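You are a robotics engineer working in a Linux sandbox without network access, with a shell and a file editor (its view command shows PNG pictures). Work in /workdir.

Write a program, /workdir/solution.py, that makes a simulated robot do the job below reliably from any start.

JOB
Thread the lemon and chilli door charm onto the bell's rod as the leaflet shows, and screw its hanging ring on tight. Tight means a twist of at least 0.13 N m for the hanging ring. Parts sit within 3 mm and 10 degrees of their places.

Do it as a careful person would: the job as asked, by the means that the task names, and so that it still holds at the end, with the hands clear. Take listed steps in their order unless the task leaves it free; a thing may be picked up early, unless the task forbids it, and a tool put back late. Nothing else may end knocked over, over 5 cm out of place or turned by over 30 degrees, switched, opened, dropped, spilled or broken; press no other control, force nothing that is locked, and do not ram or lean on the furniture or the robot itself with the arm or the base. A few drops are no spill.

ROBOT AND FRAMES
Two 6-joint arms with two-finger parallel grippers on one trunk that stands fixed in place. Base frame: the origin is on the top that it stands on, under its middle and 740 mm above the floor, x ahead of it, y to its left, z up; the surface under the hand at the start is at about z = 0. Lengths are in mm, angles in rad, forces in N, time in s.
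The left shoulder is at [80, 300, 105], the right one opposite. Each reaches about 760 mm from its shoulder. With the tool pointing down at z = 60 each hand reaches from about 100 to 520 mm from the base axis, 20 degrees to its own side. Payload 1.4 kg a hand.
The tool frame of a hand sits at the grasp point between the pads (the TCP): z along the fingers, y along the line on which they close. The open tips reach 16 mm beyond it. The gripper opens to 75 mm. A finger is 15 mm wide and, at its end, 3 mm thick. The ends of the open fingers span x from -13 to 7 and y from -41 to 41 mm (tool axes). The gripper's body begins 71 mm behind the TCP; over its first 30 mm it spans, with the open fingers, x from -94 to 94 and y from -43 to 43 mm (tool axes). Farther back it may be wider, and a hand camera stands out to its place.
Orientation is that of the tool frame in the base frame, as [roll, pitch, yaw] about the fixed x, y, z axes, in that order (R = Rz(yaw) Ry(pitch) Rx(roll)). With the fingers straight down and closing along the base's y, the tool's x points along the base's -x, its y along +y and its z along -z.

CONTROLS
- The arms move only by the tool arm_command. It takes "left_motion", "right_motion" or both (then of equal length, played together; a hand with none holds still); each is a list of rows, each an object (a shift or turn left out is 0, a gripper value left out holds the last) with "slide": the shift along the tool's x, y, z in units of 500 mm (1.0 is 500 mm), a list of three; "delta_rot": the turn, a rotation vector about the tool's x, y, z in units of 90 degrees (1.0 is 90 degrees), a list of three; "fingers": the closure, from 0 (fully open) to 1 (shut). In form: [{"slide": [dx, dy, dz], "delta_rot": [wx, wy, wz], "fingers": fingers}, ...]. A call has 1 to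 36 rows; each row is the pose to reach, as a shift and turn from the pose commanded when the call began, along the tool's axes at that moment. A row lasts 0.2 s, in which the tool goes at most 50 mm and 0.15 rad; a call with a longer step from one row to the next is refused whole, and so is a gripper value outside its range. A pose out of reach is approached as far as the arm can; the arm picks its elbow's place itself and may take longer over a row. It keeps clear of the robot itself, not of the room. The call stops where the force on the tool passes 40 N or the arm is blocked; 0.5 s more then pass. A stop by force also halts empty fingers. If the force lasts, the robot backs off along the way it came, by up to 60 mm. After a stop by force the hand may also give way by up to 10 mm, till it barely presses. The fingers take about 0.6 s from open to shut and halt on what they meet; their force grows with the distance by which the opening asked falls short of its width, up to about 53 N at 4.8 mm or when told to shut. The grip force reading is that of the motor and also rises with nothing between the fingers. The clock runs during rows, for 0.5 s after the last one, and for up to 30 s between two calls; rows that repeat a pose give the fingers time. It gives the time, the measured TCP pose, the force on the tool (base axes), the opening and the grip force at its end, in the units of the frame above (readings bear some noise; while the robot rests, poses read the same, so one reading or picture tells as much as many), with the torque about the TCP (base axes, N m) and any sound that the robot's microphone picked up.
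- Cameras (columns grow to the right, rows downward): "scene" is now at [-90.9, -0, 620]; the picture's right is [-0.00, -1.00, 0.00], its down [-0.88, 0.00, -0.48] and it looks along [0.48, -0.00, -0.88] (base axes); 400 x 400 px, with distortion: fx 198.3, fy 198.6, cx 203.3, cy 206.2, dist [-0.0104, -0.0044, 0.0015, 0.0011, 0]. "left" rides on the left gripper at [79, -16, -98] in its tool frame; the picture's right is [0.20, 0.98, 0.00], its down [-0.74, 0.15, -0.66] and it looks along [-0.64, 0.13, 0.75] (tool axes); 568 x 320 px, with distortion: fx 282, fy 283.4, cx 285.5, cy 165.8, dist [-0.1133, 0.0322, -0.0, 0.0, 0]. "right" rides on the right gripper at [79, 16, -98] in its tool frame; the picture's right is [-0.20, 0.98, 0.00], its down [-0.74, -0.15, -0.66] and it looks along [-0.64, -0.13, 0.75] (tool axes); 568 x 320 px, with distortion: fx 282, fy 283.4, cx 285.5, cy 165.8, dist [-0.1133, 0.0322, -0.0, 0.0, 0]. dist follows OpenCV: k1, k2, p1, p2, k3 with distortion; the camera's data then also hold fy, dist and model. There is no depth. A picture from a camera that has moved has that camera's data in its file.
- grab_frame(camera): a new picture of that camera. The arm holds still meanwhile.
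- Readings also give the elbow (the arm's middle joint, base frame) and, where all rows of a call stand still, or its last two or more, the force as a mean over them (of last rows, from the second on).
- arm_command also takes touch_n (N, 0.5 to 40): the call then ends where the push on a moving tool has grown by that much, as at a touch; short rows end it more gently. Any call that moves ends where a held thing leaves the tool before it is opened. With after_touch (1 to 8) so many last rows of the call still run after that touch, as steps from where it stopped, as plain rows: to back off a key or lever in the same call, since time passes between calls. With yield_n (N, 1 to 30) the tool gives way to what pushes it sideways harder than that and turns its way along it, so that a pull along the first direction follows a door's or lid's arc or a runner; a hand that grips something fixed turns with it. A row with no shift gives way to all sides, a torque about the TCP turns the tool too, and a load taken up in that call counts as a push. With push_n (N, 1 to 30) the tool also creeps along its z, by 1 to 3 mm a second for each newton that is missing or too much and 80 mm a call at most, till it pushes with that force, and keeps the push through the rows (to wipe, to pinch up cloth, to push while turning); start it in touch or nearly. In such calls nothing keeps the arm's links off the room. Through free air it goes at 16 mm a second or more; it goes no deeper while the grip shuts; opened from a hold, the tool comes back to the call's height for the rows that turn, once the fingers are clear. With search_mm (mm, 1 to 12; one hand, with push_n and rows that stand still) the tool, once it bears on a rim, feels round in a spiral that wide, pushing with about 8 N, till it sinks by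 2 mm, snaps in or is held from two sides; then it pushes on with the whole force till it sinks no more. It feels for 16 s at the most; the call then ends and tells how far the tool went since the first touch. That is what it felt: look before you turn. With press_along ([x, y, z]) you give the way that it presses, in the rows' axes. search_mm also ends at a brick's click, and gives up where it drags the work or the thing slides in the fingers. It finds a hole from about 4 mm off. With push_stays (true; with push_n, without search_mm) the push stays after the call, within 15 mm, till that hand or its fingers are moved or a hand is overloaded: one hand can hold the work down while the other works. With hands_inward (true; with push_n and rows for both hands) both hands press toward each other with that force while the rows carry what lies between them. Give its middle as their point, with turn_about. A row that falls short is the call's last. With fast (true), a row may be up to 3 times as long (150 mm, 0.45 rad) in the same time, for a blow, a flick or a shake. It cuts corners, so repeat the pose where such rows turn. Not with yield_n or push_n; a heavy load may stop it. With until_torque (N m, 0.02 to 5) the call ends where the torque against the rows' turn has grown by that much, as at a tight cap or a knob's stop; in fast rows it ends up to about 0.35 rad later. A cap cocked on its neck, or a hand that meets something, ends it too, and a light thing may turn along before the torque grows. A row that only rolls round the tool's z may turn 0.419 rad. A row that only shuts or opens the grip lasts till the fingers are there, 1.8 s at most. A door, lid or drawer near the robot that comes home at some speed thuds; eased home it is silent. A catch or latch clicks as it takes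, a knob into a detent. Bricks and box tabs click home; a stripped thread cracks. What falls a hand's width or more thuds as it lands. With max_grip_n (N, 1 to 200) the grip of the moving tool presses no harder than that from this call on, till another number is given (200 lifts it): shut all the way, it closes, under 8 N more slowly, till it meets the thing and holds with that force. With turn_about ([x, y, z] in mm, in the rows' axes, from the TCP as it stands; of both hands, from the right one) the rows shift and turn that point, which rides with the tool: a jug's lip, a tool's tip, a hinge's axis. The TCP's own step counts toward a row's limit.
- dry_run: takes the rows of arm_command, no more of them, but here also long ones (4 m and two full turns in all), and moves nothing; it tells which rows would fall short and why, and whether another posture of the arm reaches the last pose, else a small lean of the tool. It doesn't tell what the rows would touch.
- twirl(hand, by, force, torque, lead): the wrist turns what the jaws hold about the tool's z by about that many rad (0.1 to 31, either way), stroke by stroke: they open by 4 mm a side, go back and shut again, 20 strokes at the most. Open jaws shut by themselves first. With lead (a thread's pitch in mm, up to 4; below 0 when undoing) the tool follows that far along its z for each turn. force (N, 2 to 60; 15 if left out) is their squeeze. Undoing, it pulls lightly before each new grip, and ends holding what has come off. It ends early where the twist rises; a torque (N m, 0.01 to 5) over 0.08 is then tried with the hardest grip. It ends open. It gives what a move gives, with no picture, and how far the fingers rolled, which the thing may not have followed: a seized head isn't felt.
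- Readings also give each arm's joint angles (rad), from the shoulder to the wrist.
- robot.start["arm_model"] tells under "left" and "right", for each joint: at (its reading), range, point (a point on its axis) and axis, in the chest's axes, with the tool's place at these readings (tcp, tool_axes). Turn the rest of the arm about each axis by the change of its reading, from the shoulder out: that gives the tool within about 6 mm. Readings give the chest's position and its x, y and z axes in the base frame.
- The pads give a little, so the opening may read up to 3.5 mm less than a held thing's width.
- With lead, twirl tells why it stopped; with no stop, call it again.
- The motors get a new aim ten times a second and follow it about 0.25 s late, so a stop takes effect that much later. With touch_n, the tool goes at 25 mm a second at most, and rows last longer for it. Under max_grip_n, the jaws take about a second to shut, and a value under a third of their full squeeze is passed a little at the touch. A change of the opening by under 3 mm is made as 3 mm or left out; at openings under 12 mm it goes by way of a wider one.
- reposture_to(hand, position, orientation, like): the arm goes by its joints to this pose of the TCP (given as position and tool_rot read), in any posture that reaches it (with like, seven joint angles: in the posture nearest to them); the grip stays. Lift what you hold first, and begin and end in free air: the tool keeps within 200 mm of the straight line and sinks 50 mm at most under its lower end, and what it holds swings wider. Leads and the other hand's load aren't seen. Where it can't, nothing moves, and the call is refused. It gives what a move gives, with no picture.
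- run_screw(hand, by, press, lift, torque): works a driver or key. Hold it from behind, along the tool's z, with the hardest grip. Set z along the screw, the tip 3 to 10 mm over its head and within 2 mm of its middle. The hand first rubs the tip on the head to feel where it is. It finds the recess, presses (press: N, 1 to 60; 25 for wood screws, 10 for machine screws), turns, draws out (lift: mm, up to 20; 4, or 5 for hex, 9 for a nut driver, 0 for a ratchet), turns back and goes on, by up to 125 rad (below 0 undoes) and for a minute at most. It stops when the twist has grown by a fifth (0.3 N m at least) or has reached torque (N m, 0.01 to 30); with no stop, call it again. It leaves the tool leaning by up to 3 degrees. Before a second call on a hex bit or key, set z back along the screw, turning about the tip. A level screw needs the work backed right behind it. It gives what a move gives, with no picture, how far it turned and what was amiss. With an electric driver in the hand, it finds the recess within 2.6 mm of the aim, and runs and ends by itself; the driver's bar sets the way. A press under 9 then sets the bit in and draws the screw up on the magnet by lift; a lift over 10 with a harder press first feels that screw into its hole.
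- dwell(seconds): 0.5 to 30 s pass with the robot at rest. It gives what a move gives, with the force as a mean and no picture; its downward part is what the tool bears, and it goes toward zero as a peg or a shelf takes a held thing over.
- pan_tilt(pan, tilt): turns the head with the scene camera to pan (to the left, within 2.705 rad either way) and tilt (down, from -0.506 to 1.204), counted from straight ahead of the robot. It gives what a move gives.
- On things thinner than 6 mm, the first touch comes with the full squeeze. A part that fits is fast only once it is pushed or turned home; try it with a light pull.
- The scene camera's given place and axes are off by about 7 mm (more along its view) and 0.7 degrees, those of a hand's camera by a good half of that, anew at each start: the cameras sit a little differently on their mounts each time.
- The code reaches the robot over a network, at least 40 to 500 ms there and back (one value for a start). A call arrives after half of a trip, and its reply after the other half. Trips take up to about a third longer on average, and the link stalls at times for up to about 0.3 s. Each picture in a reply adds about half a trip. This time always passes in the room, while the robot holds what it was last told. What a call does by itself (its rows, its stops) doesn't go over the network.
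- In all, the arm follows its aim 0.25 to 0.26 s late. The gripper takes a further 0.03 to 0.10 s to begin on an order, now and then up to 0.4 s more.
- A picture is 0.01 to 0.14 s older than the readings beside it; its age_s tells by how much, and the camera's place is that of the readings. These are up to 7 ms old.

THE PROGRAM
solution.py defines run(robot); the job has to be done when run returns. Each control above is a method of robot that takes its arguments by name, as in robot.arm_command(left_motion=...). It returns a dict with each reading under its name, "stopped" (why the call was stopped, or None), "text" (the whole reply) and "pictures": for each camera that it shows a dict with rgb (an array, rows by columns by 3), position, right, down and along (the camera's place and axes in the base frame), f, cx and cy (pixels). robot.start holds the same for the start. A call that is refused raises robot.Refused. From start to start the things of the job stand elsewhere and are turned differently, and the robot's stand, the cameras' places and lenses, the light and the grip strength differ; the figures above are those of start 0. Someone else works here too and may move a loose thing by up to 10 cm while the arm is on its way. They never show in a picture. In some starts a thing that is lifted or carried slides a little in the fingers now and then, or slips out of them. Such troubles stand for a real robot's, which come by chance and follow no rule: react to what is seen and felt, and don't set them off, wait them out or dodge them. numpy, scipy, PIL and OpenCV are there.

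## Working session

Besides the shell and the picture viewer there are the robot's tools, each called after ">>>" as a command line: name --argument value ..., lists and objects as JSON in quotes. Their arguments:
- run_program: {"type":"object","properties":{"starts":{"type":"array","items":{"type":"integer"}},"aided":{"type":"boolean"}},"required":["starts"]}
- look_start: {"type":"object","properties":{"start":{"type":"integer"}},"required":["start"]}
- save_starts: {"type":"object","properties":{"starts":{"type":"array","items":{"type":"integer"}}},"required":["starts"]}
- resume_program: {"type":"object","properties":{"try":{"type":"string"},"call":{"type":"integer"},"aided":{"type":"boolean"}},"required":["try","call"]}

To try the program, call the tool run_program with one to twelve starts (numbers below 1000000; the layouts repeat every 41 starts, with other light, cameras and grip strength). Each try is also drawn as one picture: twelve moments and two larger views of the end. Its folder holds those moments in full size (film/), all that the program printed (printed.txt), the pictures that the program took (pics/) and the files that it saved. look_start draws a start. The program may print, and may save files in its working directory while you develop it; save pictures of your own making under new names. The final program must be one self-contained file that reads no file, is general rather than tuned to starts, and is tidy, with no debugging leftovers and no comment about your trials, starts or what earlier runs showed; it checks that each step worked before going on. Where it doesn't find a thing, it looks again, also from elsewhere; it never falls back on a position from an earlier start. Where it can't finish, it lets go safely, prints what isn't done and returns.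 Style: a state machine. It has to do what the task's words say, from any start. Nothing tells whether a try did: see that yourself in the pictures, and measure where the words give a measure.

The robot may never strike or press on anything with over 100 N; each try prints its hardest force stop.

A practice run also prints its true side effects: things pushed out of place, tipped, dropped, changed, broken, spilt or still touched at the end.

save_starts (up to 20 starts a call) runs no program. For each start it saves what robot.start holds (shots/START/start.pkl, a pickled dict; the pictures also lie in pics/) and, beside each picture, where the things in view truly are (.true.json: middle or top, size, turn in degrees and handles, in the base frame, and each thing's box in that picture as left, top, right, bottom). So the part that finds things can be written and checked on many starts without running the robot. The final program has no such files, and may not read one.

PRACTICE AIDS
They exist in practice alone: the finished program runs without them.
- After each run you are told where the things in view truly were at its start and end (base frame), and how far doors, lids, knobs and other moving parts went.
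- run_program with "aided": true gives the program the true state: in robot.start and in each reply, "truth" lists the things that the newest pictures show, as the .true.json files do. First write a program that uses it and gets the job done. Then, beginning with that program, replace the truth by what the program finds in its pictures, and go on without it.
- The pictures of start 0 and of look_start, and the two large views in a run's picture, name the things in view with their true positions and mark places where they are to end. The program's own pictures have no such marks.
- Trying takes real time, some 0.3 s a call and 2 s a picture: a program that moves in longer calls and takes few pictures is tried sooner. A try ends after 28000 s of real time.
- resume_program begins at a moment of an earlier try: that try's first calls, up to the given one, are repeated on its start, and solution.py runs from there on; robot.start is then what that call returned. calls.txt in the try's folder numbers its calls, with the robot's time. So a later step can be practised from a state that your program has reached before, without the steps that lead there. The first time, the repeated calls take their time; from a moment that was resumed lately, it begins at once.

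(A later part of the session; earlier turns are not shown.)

```bash
cd /workdir && cat dev/e4.py dev/d.py dev/t10.py dev/t15.py; ls dev runs; nproc; free -g
```

```text
OWN=True
@recorded
def run(robot):
    rig=restore(robot,'/workdir/runs/023_start10/state_a.pkl',456); room=rig.room; arm=rig.arms[0]
    foot=196; yaw=(175.5-16*90+2)*DEG; radial=heading(place(room.rod)-arm.point[0]); tilt=50*DEG
    def R(tag):
        a=f'{tag} tz {P.tz()} F {arm.force} off {step_between(P.T,arm.tool())[:3].round(1)} {(step_between(P.T,arm.tool())[3:]/DEG).round(1)} w {arm.width}'; e={k:v for k,v in robot.reply.items() if 'sound' in k or 'heard' in k}
        rig.look(arm); r=robot.th('hanging ring')[0]; b=robot.th('bell rod'); c=max(robot.th('resin chilli'),key=lambda t:t['centre'][2])
        print(a,'ring',r['yaw'],r['tilt'],'bell',b and b[0]['yaw'],'rel',b and (r['yaw']-b[0]['yaw'])%360,'top',c['yaw'],e or '',rig.stop or '')
    for k,N in enumerate((16,24,30)):
        rig.set_opening(arm,45)
        az=radial+45*DEG+wrap(4*(yaw-radial-45*DEG))/4; now=heading(rig.aimed_at(arm)[:3,1])-np.pi/2
        turn(rig,arm,az-now,step=7); rig.glide(arm,eye_tool(rig,az,tilt,foot),shake=.9)
        rig.grip(arm,200); P=Presser(rig,arm); P.go(0,N); R(f'N{N}')
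        for j in range(6):
            if not P.go(-15*DEG): R('stop'); return
            R(f't{j}')
        P.go(0,0); R('free'); snapshot(rig,f'b{k}'); yaw-=89*DEG
from S import *
import S,pickle,time,json,glob
from lib import show,load,th,ths
np.set_printoptions(precision=2,suppress=True,linewidth=170)
def start(k): return pickle.load(open(f'/workdir/shots/{k}/start.pkl','rb'))
def truth(k):
    T={}
    for f in glob.glob(f'/workdir/shots/{k}/pics/*.true.json'):
        for t in json.load(open(f))['things']: T[(t['name'],tuple(t['centre']))]=t
    return {'truth':list(T.values())}
def draw(view,items,at=None,r=None,px=400,cam=None,gam=.8):
    """items: (shapes,T); crop round a world point"""
    old=view.pose
    if cam is not None: view.pose=cam
    im=(255*np.clip(view.image*.6,0,1)**gam).astype(np.uint8)
    im[view.hidden>0]=im[view.hidden>0]*[1,.8,1]
    if at is None: o=np.zeros(2);k=px/400*1.0; im=cv2.resize(im,None,fx=k,fy=k,interpolation=cv2.INTER_CUBIC)
    else:
        c=view.pixels(np.array(at,float)); rr=r*view.scale(np.array(at,float)); k=px/(2*rr); o=c-rr
        im=cv2.warpAffine(im,np.array([[k,0,(.5-o[0])*k-.5],[0,k,(.5-o[1])*k-.5]]),(px,px),flags=cv2.INTER_CUBIC)
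    for shapes,T in items:
        for sh in shapes:
            p,u,n=view.outline(sh,T)
            if not len(p): continue
            m,c=view.edges(u,n,sh.colour,2)
            for a,cc,mm in zip((u-o+.5)*k-.5,c,m): cv2.circle(im,tuple(int(v) for v in np.rint(a*4)),3,(0,255,255) if cc>.25 and abs(mm)<1.2 else (255,0,255),-1,cv2.LINE_AA,2)
    view.pose=old
    return im
def fitshape(make,x0,sd,sets,iters=(6,5,4,3,3,2,2,2),say=True):
    """make(x)->shapes; sets: list of (body,views). joint fit of the shape by numeric differences"""
    x0=np.array(x0,float); x=x0.copy(); sd=np.broadcast_to(sd,x.shape)*1.
    for reach in iters:
        shapes=make(x); D=[[ (b.corners-a.corners)/1e-3 for a,b in zip(shapes,make(x+1e-3*e))] for e in np.eye(len(x))]
        H=np.diag(sd**-2); g=-(x-x0)/sd**2; res=[]
        for body,views in sets:
            body.shapes=shapes; cams=fit([body],views,(reach,reach)); n=len(x)+6+6*len(views)
            A=np.zeros((n,n));b=np.zeros(n); pr=np.r_[np.zeros(len(x)),body.spread**-2,np.concatenate([v.spread**-2 for v in views])]
            aw=np.r_[np.zeros(len(x)),step_between(body.guess,body.pose),np.concatenate([step_between(v.pose,c) for v,c in zip(views,cams)])]
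            for k,(v,c) in enumerate(zip(views,cams)):
                old=v.pose; v.pose=c
                for si,sh in enumerate(shapes):
                    p,u,nn=v.outline(sh,body.pose)
                    if not len(p): continue
                    m,cl=v.edges(u,nn,sh.colour,reach); pull=v.pull(p,nn); C=mapped(body.pose,sh.corners); fl=v.flat(C)
                    hs=[pc[cv2.convexHull((fl[pc]*v.focal).astype(np.float32),returnPoints=False)[:,0]] for pc in sh.pieces]
                    a=np.concatenate(hs);bb=np.concatenate([np.roll(h,-1) for h in hs]); e=C[bb]-C[a]
                    t=np.clip(dot(p[:,None]-C[a],e)/(dot(e,e)+1e-12),0,1); j=norm(C[a]+t[...,None]*e-p[:,None]).argmin(1); t=t[np.arange(len(p)),j][:,None]
                    r=np.zeros((len(p),n))
                    for i in range(len(x)): r[:,i]=dot((D[i][si][a[j]]*(1-t)+D[i][si][bb[j]]*t)@axes(body.pose).T,pull)
                    r[:,len(x):len(x)+6]=np.c_[pull,np.cross(p-place(body.pose),pull)]; r[:,len(x)+6+6*k:len(x)+12+6*k]=-np.c_[pull,np.cross(p-place(c),pull)]
                    w=cl/(1+(m/(.5*reach))**2)**2; A+=(r.T*w)@r; b+=r.T@(w*m); res+=list(m[cl>.3])
                v.pose=old
            A+=np.diag(pr); b-=pr*aw; m=len(x); K=np.linalg.solve(A[m:,m:],np.c_[A[m:,:m],b[m:]])
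            H+=A[:m,:m]-A[:m,m:]@K[:,:m]; g+=b[:m]-A[:m,m:]@K[:,m]
        x+=np.linalg.solve(H,g)
    if say: print('x',x,'\nsd',np.sqrt(np.diag(np.linalg.inv(H))),'medres',np.median(np.abs(res)).round(2),'support',np.mean([b.support for b,_ in sets]).round(2))
    return x
def shots(run):
    """[(camera, picture, readings)] of a recorded run"""
    L=load(run); r=L['start']; out=[]
    for i,(n,k,x) in enumerate(L['log']):
        if n=='grab_frame': out.append((k['camera'],x['pictures'][k['camera']],r,i+1,x.get('truth')))
        elif 'left_position' in x: r=x
    return L['start'],out
class Replay:
    class Refused(Exception): pass
    def __init__(s,run,strict=True):
        L=load(run); s.start=L['start']; s.log=L['log']; s.i=0; s.strict=strict; s.last=s.start.get('truth')
    def __getattr__(s,n):
        def g(**k):
            if s.i>=len(s.log): raise SystemExit('end of log')
            a,b,r=s.log[s.i]; s.i+=1
            if a!=n: raise SystemExit(f'diverged at {s.i}: {n} vs {a}')
            if r.get('truth'): s.last=r['truth']
            return r
        return g
def calibrated(run):
    """rig with calibration from the stored sightings, and its hand views"""
    data=[d for d in pickle.load(open('/workdir/dev/sight.pkl','rb')) if d[0]==run]; rig=Rig(Replay(run)); st,sh=shots(run)
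    p=[p for c,p,*_ in sh if c=='scene'][-1]; find_furniture(View(p,camera_pose(p),rig.gains['scene']),rig.room,rig.rng)
    calibrate(rig.room,[Sighting(rig.arms[d[1]=='right'],d[2],None,d[3],d[4]) for d in data]); V=[]
    for cam,p,r,i,_ in sh:
        if cam=='scene': continue
        for a in rig.arms: a.note(r)
        a=rig.arms[cam=='right']; rig.robot=type('R',(),{'grab_frame':lambda s,camera:{'pictures':{cam:p}}})(); V.append(rig.look(a))
    return rig,V
NAMES={'coal bead':'coal bead','lemon':'resin lemon','green chilli':'resin chilli','red chilli':'resin chilli','hanging ring':'hanging ring'}
CENTRE={'coal bead':[0,0,0],'lemon':[0,0,0],'green chilli':[3.6,2.,0],'red chilli':[3.6,2.,0],'hanging ring':[0,0,14.6]}
def versus(part,T):
    k=part.kind; c=mapped(part.pose,CENTRE[k.name]); ts=th(T,NAMES[k.name])
    if not ts: return f'{k.name[:5]} {c.round(0)} ?'
    t=min(ts,key=lambda t:norm(c-t['centre'])); tilt=np.arccos(part.pose[2,2])/DEG
    s=f"{k.name[:5]} {part.score:.2f} {(c-t['centre']).round(1)} tilt {tilt:.0f}/{t['tilt']}"
    if not k.round: s+=f" yaw {wrap(heading(part.pose[:3,0])-t['yaw']*DEG)/DEG:.0f}"
    return s
class Stub:
    Refused=Exception
    def __init__(s,k): s.start=start(k)
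def flat(t): return pose(rot(Z,t['yaw']*DEG),[*t['centre'][:2],0])
def truth_room(k,seed=0):
    rig=Rig(Stub(k)); room=rig.room; T=truth(k); rng=np.random.default_rng(seed)
    room.block=room.rod=flat(th(T,'threading block')[0]); room.board=flat(th(T,'lemon board')[0]); room.tray=flat(th(T,'chilli tray')[0]); room.leaflet=flat(th(T,'charm leaflet')[0]); room.seen[:]=True
    for name,kind in(('coal bead',BEAD),('resin lemon',LEMON)):
        for t in th(T,name): room.loose.append(Part(kind,pose(rot(Z,rng.uniform(0,7))@rot(X,t['tilt']*DEG),t['centre'])))
    for t in th(T,'hanging ring'):
        P=pose(rot(Z,t['yaw']*DEG)@rot(X,t['tilt']*DEG),t['centre'])@pose(p=-14.6*Z); room.loose.append(Part(RING,P))
    for t in th(T,'resin chilli'):
        l=mapped(inverse(room.tray),t['centre']); isred=t['centre'][2]>10 and min(abs(l[1]-2),abs(l[1]-45))<6
        room.loose.append(Part(RED if isred else GREEN,pose(rot(Z,t['yaw']*DEG),t['centre'])@pose(p=-np.array(CENTRE['red chilli']))))
    return rig
def azt(T): return f"az{heading(T[:3,1])/DEG-90:.0f} t{np.arctan2(-T[2,0],-T[2,2])/DEG:.0f} r{np.arcsin(T[2,1])/DEG:.0f}"
def rig_from(run,tag,k):
    import os
    src=open('/workdir/dev/hooks.py').read(); ns=dict(vars(S)); exec(src[src.index('def restore'):src.index('def quick')],ns); ns['pickle']=pickle
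    return ns['restore'](Stub(k),f'/workdir/runs/{run}/state_{tag}.pkl')
from d import *
import sys
for k in map(int,sys.argv[1:]):
    rig=truth_room(k); room=rig.room; print('layout',k,place(room.rod))
    for kind,yaw in STEPS:
        c=[p for p in room.loose if p.kind is kind]
        if not c: room.threaded.append(Part(kind,shifted(room.rod,room.seat(kind)*Z))); continue
        part=c[0]; t=time.time(); P=Planner(room,part,yaw); t1=time.time()-t; r=P.pick_for_rod(); s=f'  {kind.name[:5]} '
        s+='/'.join(str(int(np.isfinite(m).sum())) for m in P.onward_merits().values())
        if r is None:
            r=P.pick_for_table()
            if r is None: s+=' NO TABLE PLAN'
            else:
                m,d=P.set_down(r.arm,inverse(r.frame)@r.way[-1],r.width,P.rest_places()); s+=f' via {r.arm.name} {azt(r.way[-1])} w{r.width} -> {place(d.frame).round()} {azt(d.way[-1])} m{m:.1f};'
                part.pose=d.frame; r=P.pick_for_rod()
        if r is None: s+=' NO PLAN'
        else:
            g=inverse(r.frame)@r.way[-1]; d=P.descents(r.arm,[g],[r.width])[0]
            s+=f' {r.arm.name} {azt(r.way[-1])} w{r.width}+{r.opening-r.width:.0f} -> '+(f'{azt(d.top@g)} fall {d.top[2,3]-d.depth-room.seat(kind):.0f} m{d.merit:.1f}' if d.top is not None else 'LOST')
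        print(s,f'[{t1:.1f} {time.time()-t:.1f}s]'); room.loose.remove(part); room.threaded.append(Part(kind,pose(axes(room.rod)@rot(Z,yaw or 0),place(room.rod)+room.seat(kind)*Z)))
from d import *
rig=rig_from('020_start10','g15',10); room=rig.room; arm,oth=rig.arms
T=rig.aimed_at(arm); c=mapped(room.rod,223*Z); print(azt(T),heading(c-arm.point[0])/DEG)
for N in (0,8,12,16):
    q=arm.pushing(arm.solve(T),c,-N*Z); b=arm_balls(arm,q[None]); m=np.hypot(b[0,:,0]+15,b[0,:,1])-50-b[0,:,3]
    print(N,q,'leeway',arm.leeway(q).round(2),'mast',m.min().round(),m.argmin(),'other',ball_gap(b,arm_balls(oth,oth.q[None])[0]).round(),'own',room.own_gap(arm,b).round(),place(arm.reading(q)))
L=load('022_start10')
for n,k,x in L['log']:
    if n=='arm_command': print({a:b for a,b in x.items() if a.startswith('left') or a=='stopped'})
dev:
S.py
__pycache__
cal.py
cal2.py
cal3.pkl
cal3.py
cal_start10.pkl
cal_start4.pkl
ch.pkl
close10.pkl
col.py
d.py
e1.py
e2.py
e3.py
e4.py
hooks.py
kin.py
leaf.py
leafref.png
leafres.pkl
lib.py
m0.png
m12.png
m6.png
mont.py
ring10.pkl
sight.pkl
t1.py
t10.py
t11.py
t12.py
t13.py
t14.py
t15.py
t2.py
t3.py
t4.py
t5.py
t6.py
t7.py
t8.py
t9.py
tab.py
toolviews.pkl
v.png
v10.pkl
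v2.png
v3.png

runs:
002_start1
005_start0
006_start0
007_start0
008_start0
008_start10
008_start4
009_start0
010_start10
011_start10
011_start4
012_start10
013_start10
014_start10
015_start10
016_start10
017_start10
018_start10
019_start10
020_start10
021_start10
022_start10
023_start10
024_start10
2
               total        used        free      shared  buff/cache   available
Mem:               3           0           3           0           0           3
Swap:              0           0           0
```

```bash
cd /workdir && ls runs/024_start10 runs/016_start10 runs/020_start10; cat runs/015_start10/printed.txt | cut -c1-220 | head -90
```

```text
runs/016_start10:
calls.txt
film
film.png
log.pkl
pics
printed.txt
sheet0.png
solution.py
state_6.pkl

runs/020_start10:
calls.txt
film
film.png
log.pkl
pics
printed.txt
solution.py
state_g14.pkl
state_g15.pkl

runs/024_start10:
calls.txt
film
film.png
log.pkl
pics
printed.txt
solution.py
state_b0.pkl
coal  [226. 252.  19.] err [-2.7  2.6  1. ] tilt 0/0 0.96
  pick left az-88 t35 r0 39.0 True
  held 21.7 0.92 [ 0.  -0.   0.3] [-0.3  1.8  0.2] coal  [226. 286.  79.] err [-1.1  4.6  0.3] tilt 2/1
   sight 0.78 0.95 [30.  7.] [73. 82.] miss [ 0.5 -2.9 11.3] lean [-1.   1.6] tip [236.   -8.4 208.6]
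   sight 0.96 0.97 [29. 14.] [81. 83.] miss [ 0.5 -0.4  7.8] lean [-0.4  0. ] tip [236.8  -7.8 208.7]
  top left lag [1.1 0.3 0.1] z 234.0 F [-0.8  0.4 -0.5] T [0.03 0.01 0.  ] w 21.7  depth 100.28571428571428
  down left lag [ 1.3 -0.4 -0.1] z 226.8 F [ 1.2 -1.9  2.9] T [0.08 0.   0.04] w 21.7 
  down left lag [ 0.5  0.4 -1. ] z 218.0 F [ 2.1 -4.3  4.7] T [0.11 0.03 0.02] w 21.7 
   sight 0.89 0.96 [28. 13.] [85. 69.] miss [ 0.2 -0.  -8.3] lean [-0.3 -0.2] tip [236.5  -8.  208.7]
   coal  [237.  -8. 208.] err [0.6 2.  1.4] tilt 0/1
  down left lag [-0.   0.1 -1.1] z 176.0 F [ 2.1 -5.5  4.1] T [0.11 0.01 0.09] w 21.7 
  down left lag [-0.9 -0.1 -0.5] z 134.7 F [ 1.1 -1.1  0.5] T [0.04 0.01 0.  ] w 21.7 
  open []
   coal  [235.  -8.  68.] err [-0.8  1.6  0. ] tilt 0/0 rod [236.0, -10.0, 114.0] y-90.0 t0
STATE 0 call 37
lemon [227. 187.  36.] err [-1.   2.3  0.7] tilt 0/0 0.96
  pick left az39 t30 r0 61.0 True
  held 43.7 0.9 [ 0.3  0.1 -1.3] [ 0.   0.  -0.1] lemon [202. 169.  96.] err [-3.5 -0.1  1.2] tilt 0/0
   sight 0.86 0.94 [81. 29.] [65. 78.] miss [-0.6  0.8  9.7] lean [ 0.4 -0.5] tip [236.7  -7.6 209.2]
   sight 0.86 0.95 [81. 29.] [69. 75.] miss [ 0.9 -0.2  7.6] lean [0.2 0.1] tip [236.  -8. 209.]
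  top left lag [ 0.3 -0.  -1.5] z 243.7 F [ 0.1  1.3 -2.3] T [-0.03 -0.01  0.  ] w 43.7  depth 105.0
  down left lag [-0.2 -0.2 -2.5] z 235.7 F [ 1.8 -1.8  1.4] T [ 0.04 -0.01 -0.01] w 43.7 
  down left lag [-0.6 -0.1 -3.3] z 226.9 F [ 0.7 -2.5  1.6] T [ 0.05  0.04 -0.02] w 43.7 
   sight 0.85 0.96 [80. 38.] [71. 62.] miss [ 0.6 -0.3 -9.1] lean [ 0.4 -0.4] tip [235.5  -7.9 209. ]
   lemon [236.  -8. 225.] err [-0.7  2.7  1.9] tilt 1/1
  down left lag [-1.1  0.5 -1.3] z 184.6 F [ 0.4 -2.1  0.5] T [ 0.03  0.03 -0.01] w 43.7 
  down left lag [-1.   0.7 -1.9] z 139.9 F [ 1.7 -4.2  3.7] T [0.05 0.01 0.12] w 43.7 
  open []
   lemon [236.  -8. 101.] err [-0.1  2.4  0. ] tilt 1/0 rod [236.0, -10.0, 114.0] y-90.0 t0
STATE 1 call 70
green [ 190. -210.   12.] err [-1.8 -1.7  1.3] tilt 0/0 yaw 2 0.73
  pick left az-82 t25 r-0 32.6 True
  held 16.0 0.64 [-1.2  0.4 -1.6] [-0.7  0.4 -0.2] green [ 186. -189.   67.] err [-2.2 -1.6  3.2] tilt 1/1 yaw 2
   sight 0.76 0.92 [ 94. 103.] [69. 67.] miss [-26.4   1.2   8.5] lean [ 0.9 -0.6] tip [237.2  -8.2 208.7]
   sight 0.75 0.94 [96. 88.] [68. 67.] miss [-0.3  0.4  8.8] lean [ 0.5 -0. ] tip [237.2  -8.1 208.6]
  top left lag [-0.3  0.3  0.3] z 235.0 F [-1.3  1.4 -2. ] T [0.01 0.01 0.03] w 16.0  depth 90.0
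  down left lag [ 0.1 -1.1 -0.8] z 227.0 F [ 4.7 -5.4  6. ] T [ 0.06  0.02 -0.01] w 16.0 
  down left lag [-0.2 -0.5 -1.1] z 218.7 F [ 0.5 -1.7  0.2] T [0.02 0.03 0.  ] w 16.0 
   sight 0.76 0.91 [99. 86.] [53. 57.] miss [ 0.1 -0.1 -7.6] lean [-0.2 -0.5] tip [237.1  -8.3 208.6]
   green [239. -12. 208.] err [1.2 1.  0.9] tilt 1/1 yaw 1
  down left lag [-0.3 -1.2 -0.8] z 182.3 F [ 1.1 -2.8  2. ] T [0.04 0.01 0.03] w 16.0 
  down left lag [-1.5 -1.6 -1.1] z 145.2 F [ 3.1 -4.1  3. ] T [ 0.04  0.07 -0.01] w 16.0 
  open []
   green [238. -13. 133.] err [-1.1  0.9 -0. ] tilt 0/0 yaw 2 rod [236.0, -10.0, 114.0] y-90.0 t0
STATE 2 call 110
red c [ 318. -209.    9.] err [-2.6 -0.1 -1.7] tilt 5/0 yaw 2 0.89
  pick right az-93 t21 r-4 26.6 True
  held 16.1 0.75 [ 1.1 -0.4 -2.7] [-0.1  1.9  0.6] red c [ 321. -200.   71.] err [-1.6  0.2  0.4] tilt 16/14 yaw 1
   sight 0.82 0.92 [102.  83.] [66. 72.] miss [26.4 -0.9  8.1] lean [ 0.6 -0.9] tip [235.3 -10.3 207.4]
   sight 0.82 0.94 [ 99. 102.] [32. 73.] miss [-0.1  0.8  7.8] lean [ 0.4 -0.4] tip [235.1 -10.1 207.5]
  top right lag [-0.1  0.3  0. ] z 234.1 F [ 0.  -0.1 -0.6] T [0.01 0.   0.  ] w 16.1  depth 76.0
  down right lag [-0.2  0.2 -1.7] z 225.3 F [1.4 1.5 0.8] T [-0.01  0.03 -0.02] w 16.1 
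  down right lag [ 0.5  0.3 -1.3] z 217.8 F [-0.6 -2.  -1.8] T [-0.02  0.03 -0.01] w 16.1 
   sight 0.79 0.92 [ 95. 107.] [15. 59.] miss [ 0.3  0.8 -8.4] lean [ 0.7 -0.4] tip [235.2 -10.  207.4]
   red c [234.  -5. 206.] err [0.2 0.6 0.1] tilt 1/1 yaw 1
  down right lag [ 0.9 -0.4 -0.4] z 188.9 F [3.  6.3 4.3] T [-0.1   0.04 -0.08] w 16.1 
  down right lag [-0.1  0.5  0.3] z 159.9 F [3.5 5.2 3.2] T [-0.05  0.03 -0.02] w 16.1 
  open []
   red c [234.  -5. 147.] err [-0.4  0.9  0. ] tilt 1/0 yaw 2 rod [236.0, -10.0, 114.0] y-90.0 t0
STATE 3 call 146
green [ 230. -213.   11.] err [-2.  -1.8  0.2] tilt 9/0 yaw 2 0.92
  pick right az88 t-1 r-9 32.6 False
  held 16.3 0.81 [-0.3 -0.3 -1.2] [-0.1 -1.7  1.5] green [ 223. -210.   72.] err [-1.7  1.2  0.3] tilt 8/13 yaw 2
green [ 358. -213.   10.] err [-2.1 -1.7 -1.5] tilt 0/0 yaw 2 0.92
  pick right az-84 t30 r0 32.6 True
  held 16.0 0.73 [-1.3 -0.3  3.5] [-1.7 -2.1 -3.8] green [ 354. -189.   69.] err [-2.3 -3.2 -4.2] tilt 2/1 yaw 5
   sight 0.76 0.91 [93. 92.] [37. 52.] miss [-25.4 -10.    7.7] lean [2.2 2.6] tip [237.   -8.1 207.2]
   sight 0.79 0.87 [96. 91.] [48. 53.] miss [-0.3 -0.6  9.3] lean [-0.4  0.4] tip [236.6  -8.2 207.1]
  top right lag [-1.6 -0.1  0.3] z 237.5 F [0.3 1.5 0. ] T [-0.01 -0.05  0.02] w 16.0  depth 62.0
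  down right lag [-0.3 -0.2 -1.3] z 228.9 F [1.3 1.2 0. ] T [ 0.   -0.02 -0.01] w 16.0 
  down right lag [-1.2 -0.1 -1. ] z 221.2 F [1.7 1.5 2.7] T [-0.09  0.05 -0.04] w 16.0 
   sight 0.77 0.87 [91. 81.] [35. 40.] miss [ 0.1 -0.3 -7. ] lean [0.2 0.2] tip [236.4  -8.1 207.1]
   green [239. -11. 207.] err [ 0.4  2.6 -0.9] tilt 0/3 yaw 2
  down right lag [-1.5  0.3 -0.5] z 198.9 F [1.6 3.  2.2] T [-0.03  0.03 -0.01] w 16.0 
  down right lag [-1.5  0.  -0.8] z 175.9 F [1.9 1.9 1.4] T [-0.01  0.05 -0.01] w 16.0 
  open []
   green [239. -11. 161.] err [ 0.1  1.8 -0. ] tilt 0/0 yaw 3 rod [236.0, -10.0, 114.0] y-90.0 t0
STATE 4 call 199
red c [ 277. -208.   10.] err [-1.  1. -1.] tilt 0/0 yaw 2 0.78
  pick right az-84 t25 r0 32.6 True
  held 16.0 0.77 [ 2.3 -0.3 -2.2] [0.9 0.6 0.4] red c [ 274. -196.   71.] err [-2.   0.1  0.7] tilt 15/15 yaw 1
   sight 0.82 0.90 [108.  91.] [45. 37.] miss [23.8  5.7  6.7] lean [-0.1 -0.3] tip [236.1 -10.2 207.1]
   sight 0.85 0.82 [106.  90.] [ 8. 36.] miss [ 0.7 -0.1  6.9] lean [0.3 0.2] tip [235.7 -10.2 207.1]
  top right lag [-0.  -0.4 -1.3] z 232.7 F [-0.1 -0.2 -1.5] T [-0.02  0.    0.03] w 16.0  depth 48.0
  down right lag [-0.5  0.2 -0.4] z 226.6 F [2.3 2.3 2.9] T [-0.05  0.02 -0.03] w 16.0 
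  down right lag [ 0.4  0.8 -0.9] z 218.1 F [1.5 2.  1.6] T [-0.02  0.01 -0.05] w 16.0 
   sight 0.80 0.83 [ 98. 103.] [ 0. 25.] miss [ 0.9  0.7 -7.6] lean [-0.1  0.1] tip [235.9  -9.9 207.1]
   red c [234.  -6. 207.] err [0.4 0.2 0.5] tilt 0/0 yaw 2
  down right lag [ 0.   0.5 -0.9] z 202.4 F [1.9 1.1 2.7] T [-0.04  0.04 -0.01] w 16.0 
  down right lag [-0.2  0.2 -0.2] z 187.3 F [1.  1.  0.8] T [-0.02  0.02  0.  ] w 16.0 
```

View /workdir/runs/020_start10/film.png

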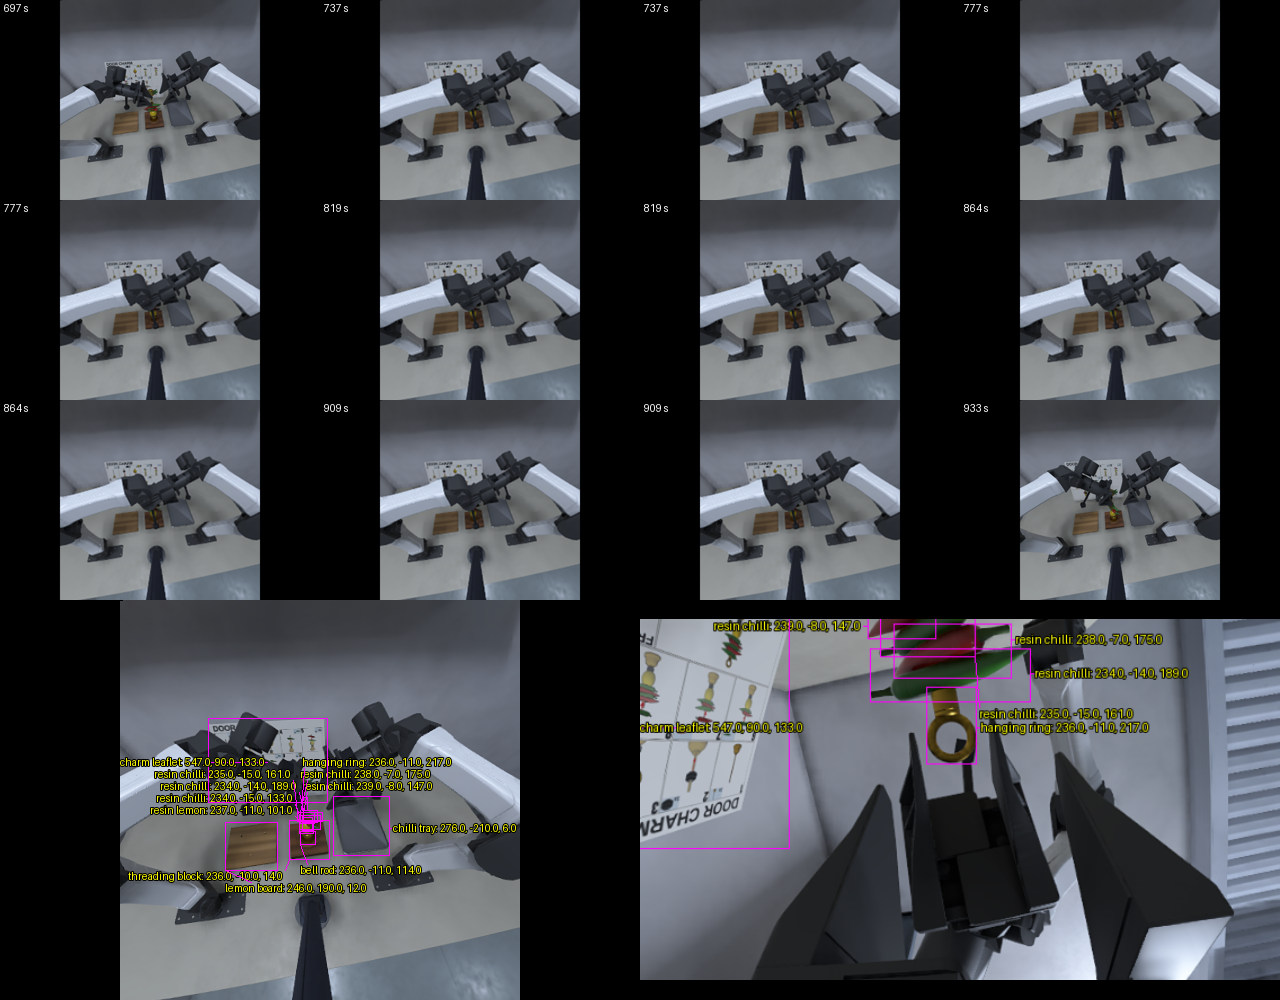

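```bash
cd /workdir && cat runs/017_start10/printed.txt | cut -c1-220 | head -30; cat runs/018_start10/printed.txt | cut -c1-240 | head -40; cat runs/019_start10/printed.txt | cut -c1-240 | head -20; sed -n '/^@recorded/,$p' runs/018_start10/solution.py; sed -n '/^@recorded/,$p' runs/020_start10/solution.py
```

```text
hangi [187.  97.  10.] err [-3.2  1.5 -0.7] tilt 80/80 yaw -1 0.89
  pick left az36 t-10 r11 45.2711719377581 True grip az78 t70 r-0 [ -3.06 -11.75  25.22]
  held 28.3 0.93 [ 0.6 -0.1  0.3] [ 2.7 -2.6 -2.1] hangi [195.  95.  70.] err [-2.2  1.8  0.2] tilt 77/78 yaw 180
STATE 7 call 278
   sight 0.93 0.84 [131.  40.] [22. 14.] miss [-2.1  0.6  9.2] lean [ 2.2 -0.4] tip [236.   -8.2 208.5]
   sight 0.94 0.78 [128.  43.] [20. 14.] miss [-0.7 -1.3  7.7] lean [0.3 0.4] tip [236.1  -8.5 208.5]
   sight 0.94 0.76 [129.  44.] [19. 14.] miss [-0.3 -0.1  8.2] lean [-0.2  0.1] tip [236.1  -8.2 208.6]
az-10 t69 r4 hangi [236.  -8. 238.] err [0.7 1.8 0.8] tilt 0/1 yaw 180
STATE 8 call 292
calls 28 t 680.0 real 87 cpu 13
dn6      lag [-0.9 -0.9 -1.2] z 241.9 F [-1.2 -1.7  0.3] T [ 0.   -0.01  0.  ] w 28.3  | ring ([235.0, -10.0], 209.0, 84.0, 1) ch [-102, 95, -78, 79, -91] bell (-90.0, 0) 
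dn8      lag [-0.5 -0.9 -0.9] z 240.2 F [-1.  -1.2  1.1] T [0.02 0.01 0.02] w 28.3  | ring ([235.0, -10.0], 207.0, 84.0, 1) ch [-102, 95, -78, 79, -91] bell (-90.0, 0) 
dn10     lag [-0.9 -1.2 -0.2] z 238.9 F [ 0.3 -1.6  0.2] T [0.05 0.02 0.  ] w 28.3  | ring ([235.0, -10.0], 206.0, 84.0, 1) ch [-102, 95, -78, 79, -91] bell (-90.0, 0) 
dn12     lag [-1.4 -1.4 -0.4] z 236.7 F [-0.1 -2.9  1.7] T [ 0.    0.06 -0.02] w 28.3  | ring ([235.0, -10.0], 203.0, 85.0, 1) ch [-102, 95, -78, 79, -91] bell (-90.0, 0) 
dn14     lag [-1.  -0.5 -0.7] z 234.4 F [-0.3 -1.3  0.7] T [0.03 0.04 0.03] w 28.3  | ring ([235.0, -10.0], 201.0, 84.0, 1) ch [-102, 95, -78, 79, -91] bell (-90.0, 0) 
dn16     lag [-0.5 -0.6 -0.5] z 232.6 F [-0.9 -2.4  1.5] T [ 0.   -0.02  0.  ] w 28.3  | ring ([236.0, -10.0], 200.0, 84.0, 1) ch [-102, 95, -78, 79, -91] bell (-90.0, 0) 
dn18     lag [-0.6 -0.3  0.8] z 231.9 F [-1.4 -1.   2. ] T [ 0.    0.08 -0.02] w 28.3  | ring ([235.0, -10.0], 199.0, 84.0, 0) ch [-102, 95, -78, 79, -91] bell (-90.0, 0) 
STATE 9 call 306
turn0    lag [ 0.6 -0.6  0.4] z 231.6 F [-1.7 -4.   3.7] T [0.03 0.1  0.12] w 28.3  | ring ([236.0, -11.0], 199.0, 55.0, 0) ch [-104, 94, -79, 77, -92] bell (-92.0, 0) 
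turn1    lag [ 0.1 -0.3  0.4] z 231.6 F [-0.6 -2.5 -1.9] T [-0.06 -0.11  0.07] w 28.3  | ring ([236.0, -11.0], 199.0, 26.0, 0) ch [-104, 93, -80, 77, -93] bell (-92.0, 0) 
turn2    lag [ 1.3  0.4 -0.2] z 230.9 F [-2.6 -0.8 -2. ] T [ 0.   -0.03  0.11] w 28.3  | ring ([237.0, -10.0], 199.0, -4.0, 0) ch [-104, 93, -80, 77, -93] bell (-92.0, 0) 
STATE 10 call 312
open     lag [ 0.7  0.7 -0.4] z 230.7 F [-2.2 -0.1 -1.2] T [-0.01 -0.06  0.09] w 45.2  | ring ([237.0, -11.0], 199.0, -4.0, 0) ch [-104, 93, -80, 77, -93] bell (-92.0, 0) 
STATE 11 call 314
calls 22 t 697.0 real 45 cpu 1
199.10667127070462 175.5309162216195
grip0    lag [-0.8 -0.   0.2] z 234.0 F [1.  1.6 0.9] T [-0.02 -0.08  0.  ] w 5.1  | ring ([237.0, -10.0], 199.0, -4.0, 0) ch [-104, 93, -80, 77] bell (-92.0, 0) 
STATE g0 call 319
turn0    lag [ 0.2 -1.6 -0. ] z 233.5 F [-3.8  1.8 -0.2] T [-0.16 -0.04  0.11] w 5.1  | ring ([235.0, -13.0], 199.0, -94.0, 1) ch [-105, 93, -80, 76] bell (-93.0, 1) 
grip1    lag [ 0.  -0.6  1.1] z 234.6 F [-0.2  1.4  0.2] T [-0.03 -0.04  0.03] w 28.3  | ring ([237.0, -10.0], 199.0, -94.0, 0) ch [-105, 93, -80, 77] bell (-93.0, 0) 
STATE g1 call 326
turn1    lag [-0.6 -0.9  0.9] z 234.2 F [-2.5  1.8 -0.8] T [0.   0.02 0.11] w 28.3  | ring ([234.0, -12.0], 198.0, 176.0, 1) ch [-105, 93, -81, 76] bell (-93.0, 1) 
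grip2    lag [ 0.  -0.5  1.6] z 234.9 F [ 0.  -0.2  0.6] T [ 0.04 -0.06  0.02] w 4.9  | ring ([237.0, -10.0], 198.0, 176.0, 0) ch [-105, 93, -81, 76] bell (-93.0, 0) 
STATE g2 call 333
turn2    lag [ 0.2 -2.   1.5] z 234.5 F [-2.9  0.5  1.2] T [-0.12 -0.03  0.09] w 4.9  | ring ([235.0, -13.0], 198.0, 86.0, 1) ch [-105, 92, -81, 76] bell (-93.0, 1) 
grip3    lag [ 0.  -0.6  1.5] z 234.5 F [-0.9  0.3 -0.6] T [-0.01 -0.02  0.03] w 28.3  | ring ([237.0, -11.0], 198.0, 86.0, 0) ch [-105, 92, -81, 76] bell (-93.0, 0) 
STATE g3 call 340
turn3    lag [-1.4 -1.1  1.2] z 234.0 F [-1.  -0.4  0.3] T [0.01 0.07 0.05] w 28.3  | ring ([234.0, -12.0], 198.0, -4.0, 1) ch [-105, 92, -82, 75] bell (-94.0, 1) 
grip4    lag [-0.1 -0.1  1.6] z 234.4 F [-0.5  0.1  0.2] T [ 0.03 -0.09  0.03] w 4.8  | ring ([237.0, -10.0], 198.0, -4.0, 0) ch [-106, 92, -82, 75] bell (-94.0, 0) 
STATE g4 call 347
turn4    lag [-0.1 -2.1  1.4] z 233.8 F [-1.7 -0.2  0.8] T [-0.06  0.02  0.06] w 4.9  | ring ([235.0, -13.0], 198.0, -94.0, 1) ch [-107, 91, -82, 75] bell (-94.0, 1) 
grip5    lag [-0.9 -1.   1.2] z 233.7 F [ 2.  -2.3  1.9] T [-0.01  0.07 -0.08] w 28.3  | ring ([237.0, -10.0], 198.0, -94.0, 0) ch [-108, 91, -82, 75] bell (-94.0, 0) 
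STATE g5 call 354
turn5    lag [-1.6 -0.4  0.6] z 232.9 F [-3.5  2.7  0. ] T [0.02 0.01 0.12] w 28.3  | ring ([234.0, -11.0], 198.0, 176.0, 1) ch [-108, 91, -83, 74] bell (-95.0, 1) 
grip6    lag [-0.5 -1.   1.5] z 233.8 F [-0.4 -0.6  0.8] T [ 0.06  0.04 -0.04] w 4.9  | ring ([236.0, -11.0], 198.0, 176.0, 0) ch [-108, 91, -83, 74] bell (-95.0, 0) 
@recorded
def run(robot):
    rig=restore(robot,'/workdir/runs/017_start10/state_8.pkl',292); room=rig.room; arm=rig.arms[0]
    top=rig.aimed_at(arm)
    for z in (6,8,10,12,14,16,18):
        rig.glide(arm,shifted(top,-z*Z),mm=2); rep(robot,rig,arm,f'dn{z}')
        if (place(arm.read)-place(arm.aim))[2]>1.5: break
    snapshot(rig,9)
    for k in range(3): turn(rig,arm,-30*DEG); rep(robot,rig,arm,f'turn{k}')
    snapshot(rig,10)
    rig.set_opening(arm,45); rep(robot,rig,arm,'open'); snapshot(rig,11)
@recorded
def run(robot):
    rig=restore(robot,'/workdir/runs/019_start10/state_g13.pkl',410); room=rig.room; arm=rig.arms[0]
    foot=199.1-13*.25; yaw=(175.5-13*90)*DEG
    radial=heading(place(room.rod)-arm.point[0]); tilt=50*DEG
    for k in range(13,20):
        if k>13:
            az=radial+45*DEG+wrap(4*(yaw-radial-45*DEG))/4; now=heading(rig.aimed_at(arm)[:3,1])-np.pi/2
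            turn(rig,arm,az-now,step=7); rig.glide(arm,eye_tool(rig,az,tilt,foot),shake=.9)
            rig.grip(arm); rep(robot,rig,arm,f'grip{k}',False); snapshot(rig,f'g{k}')
        for j in range(3):
            turn(rig,arm,-30*DEG,.07); rep(robot,rig,arm,f'turn{k}',False)
        yaw-=90*DEG; foot-=.2
        B=robot.th('bell rod')
        rig.set_opening(arm,45)
        if B and abs(B[0]['yaw']+99)>15: break
```

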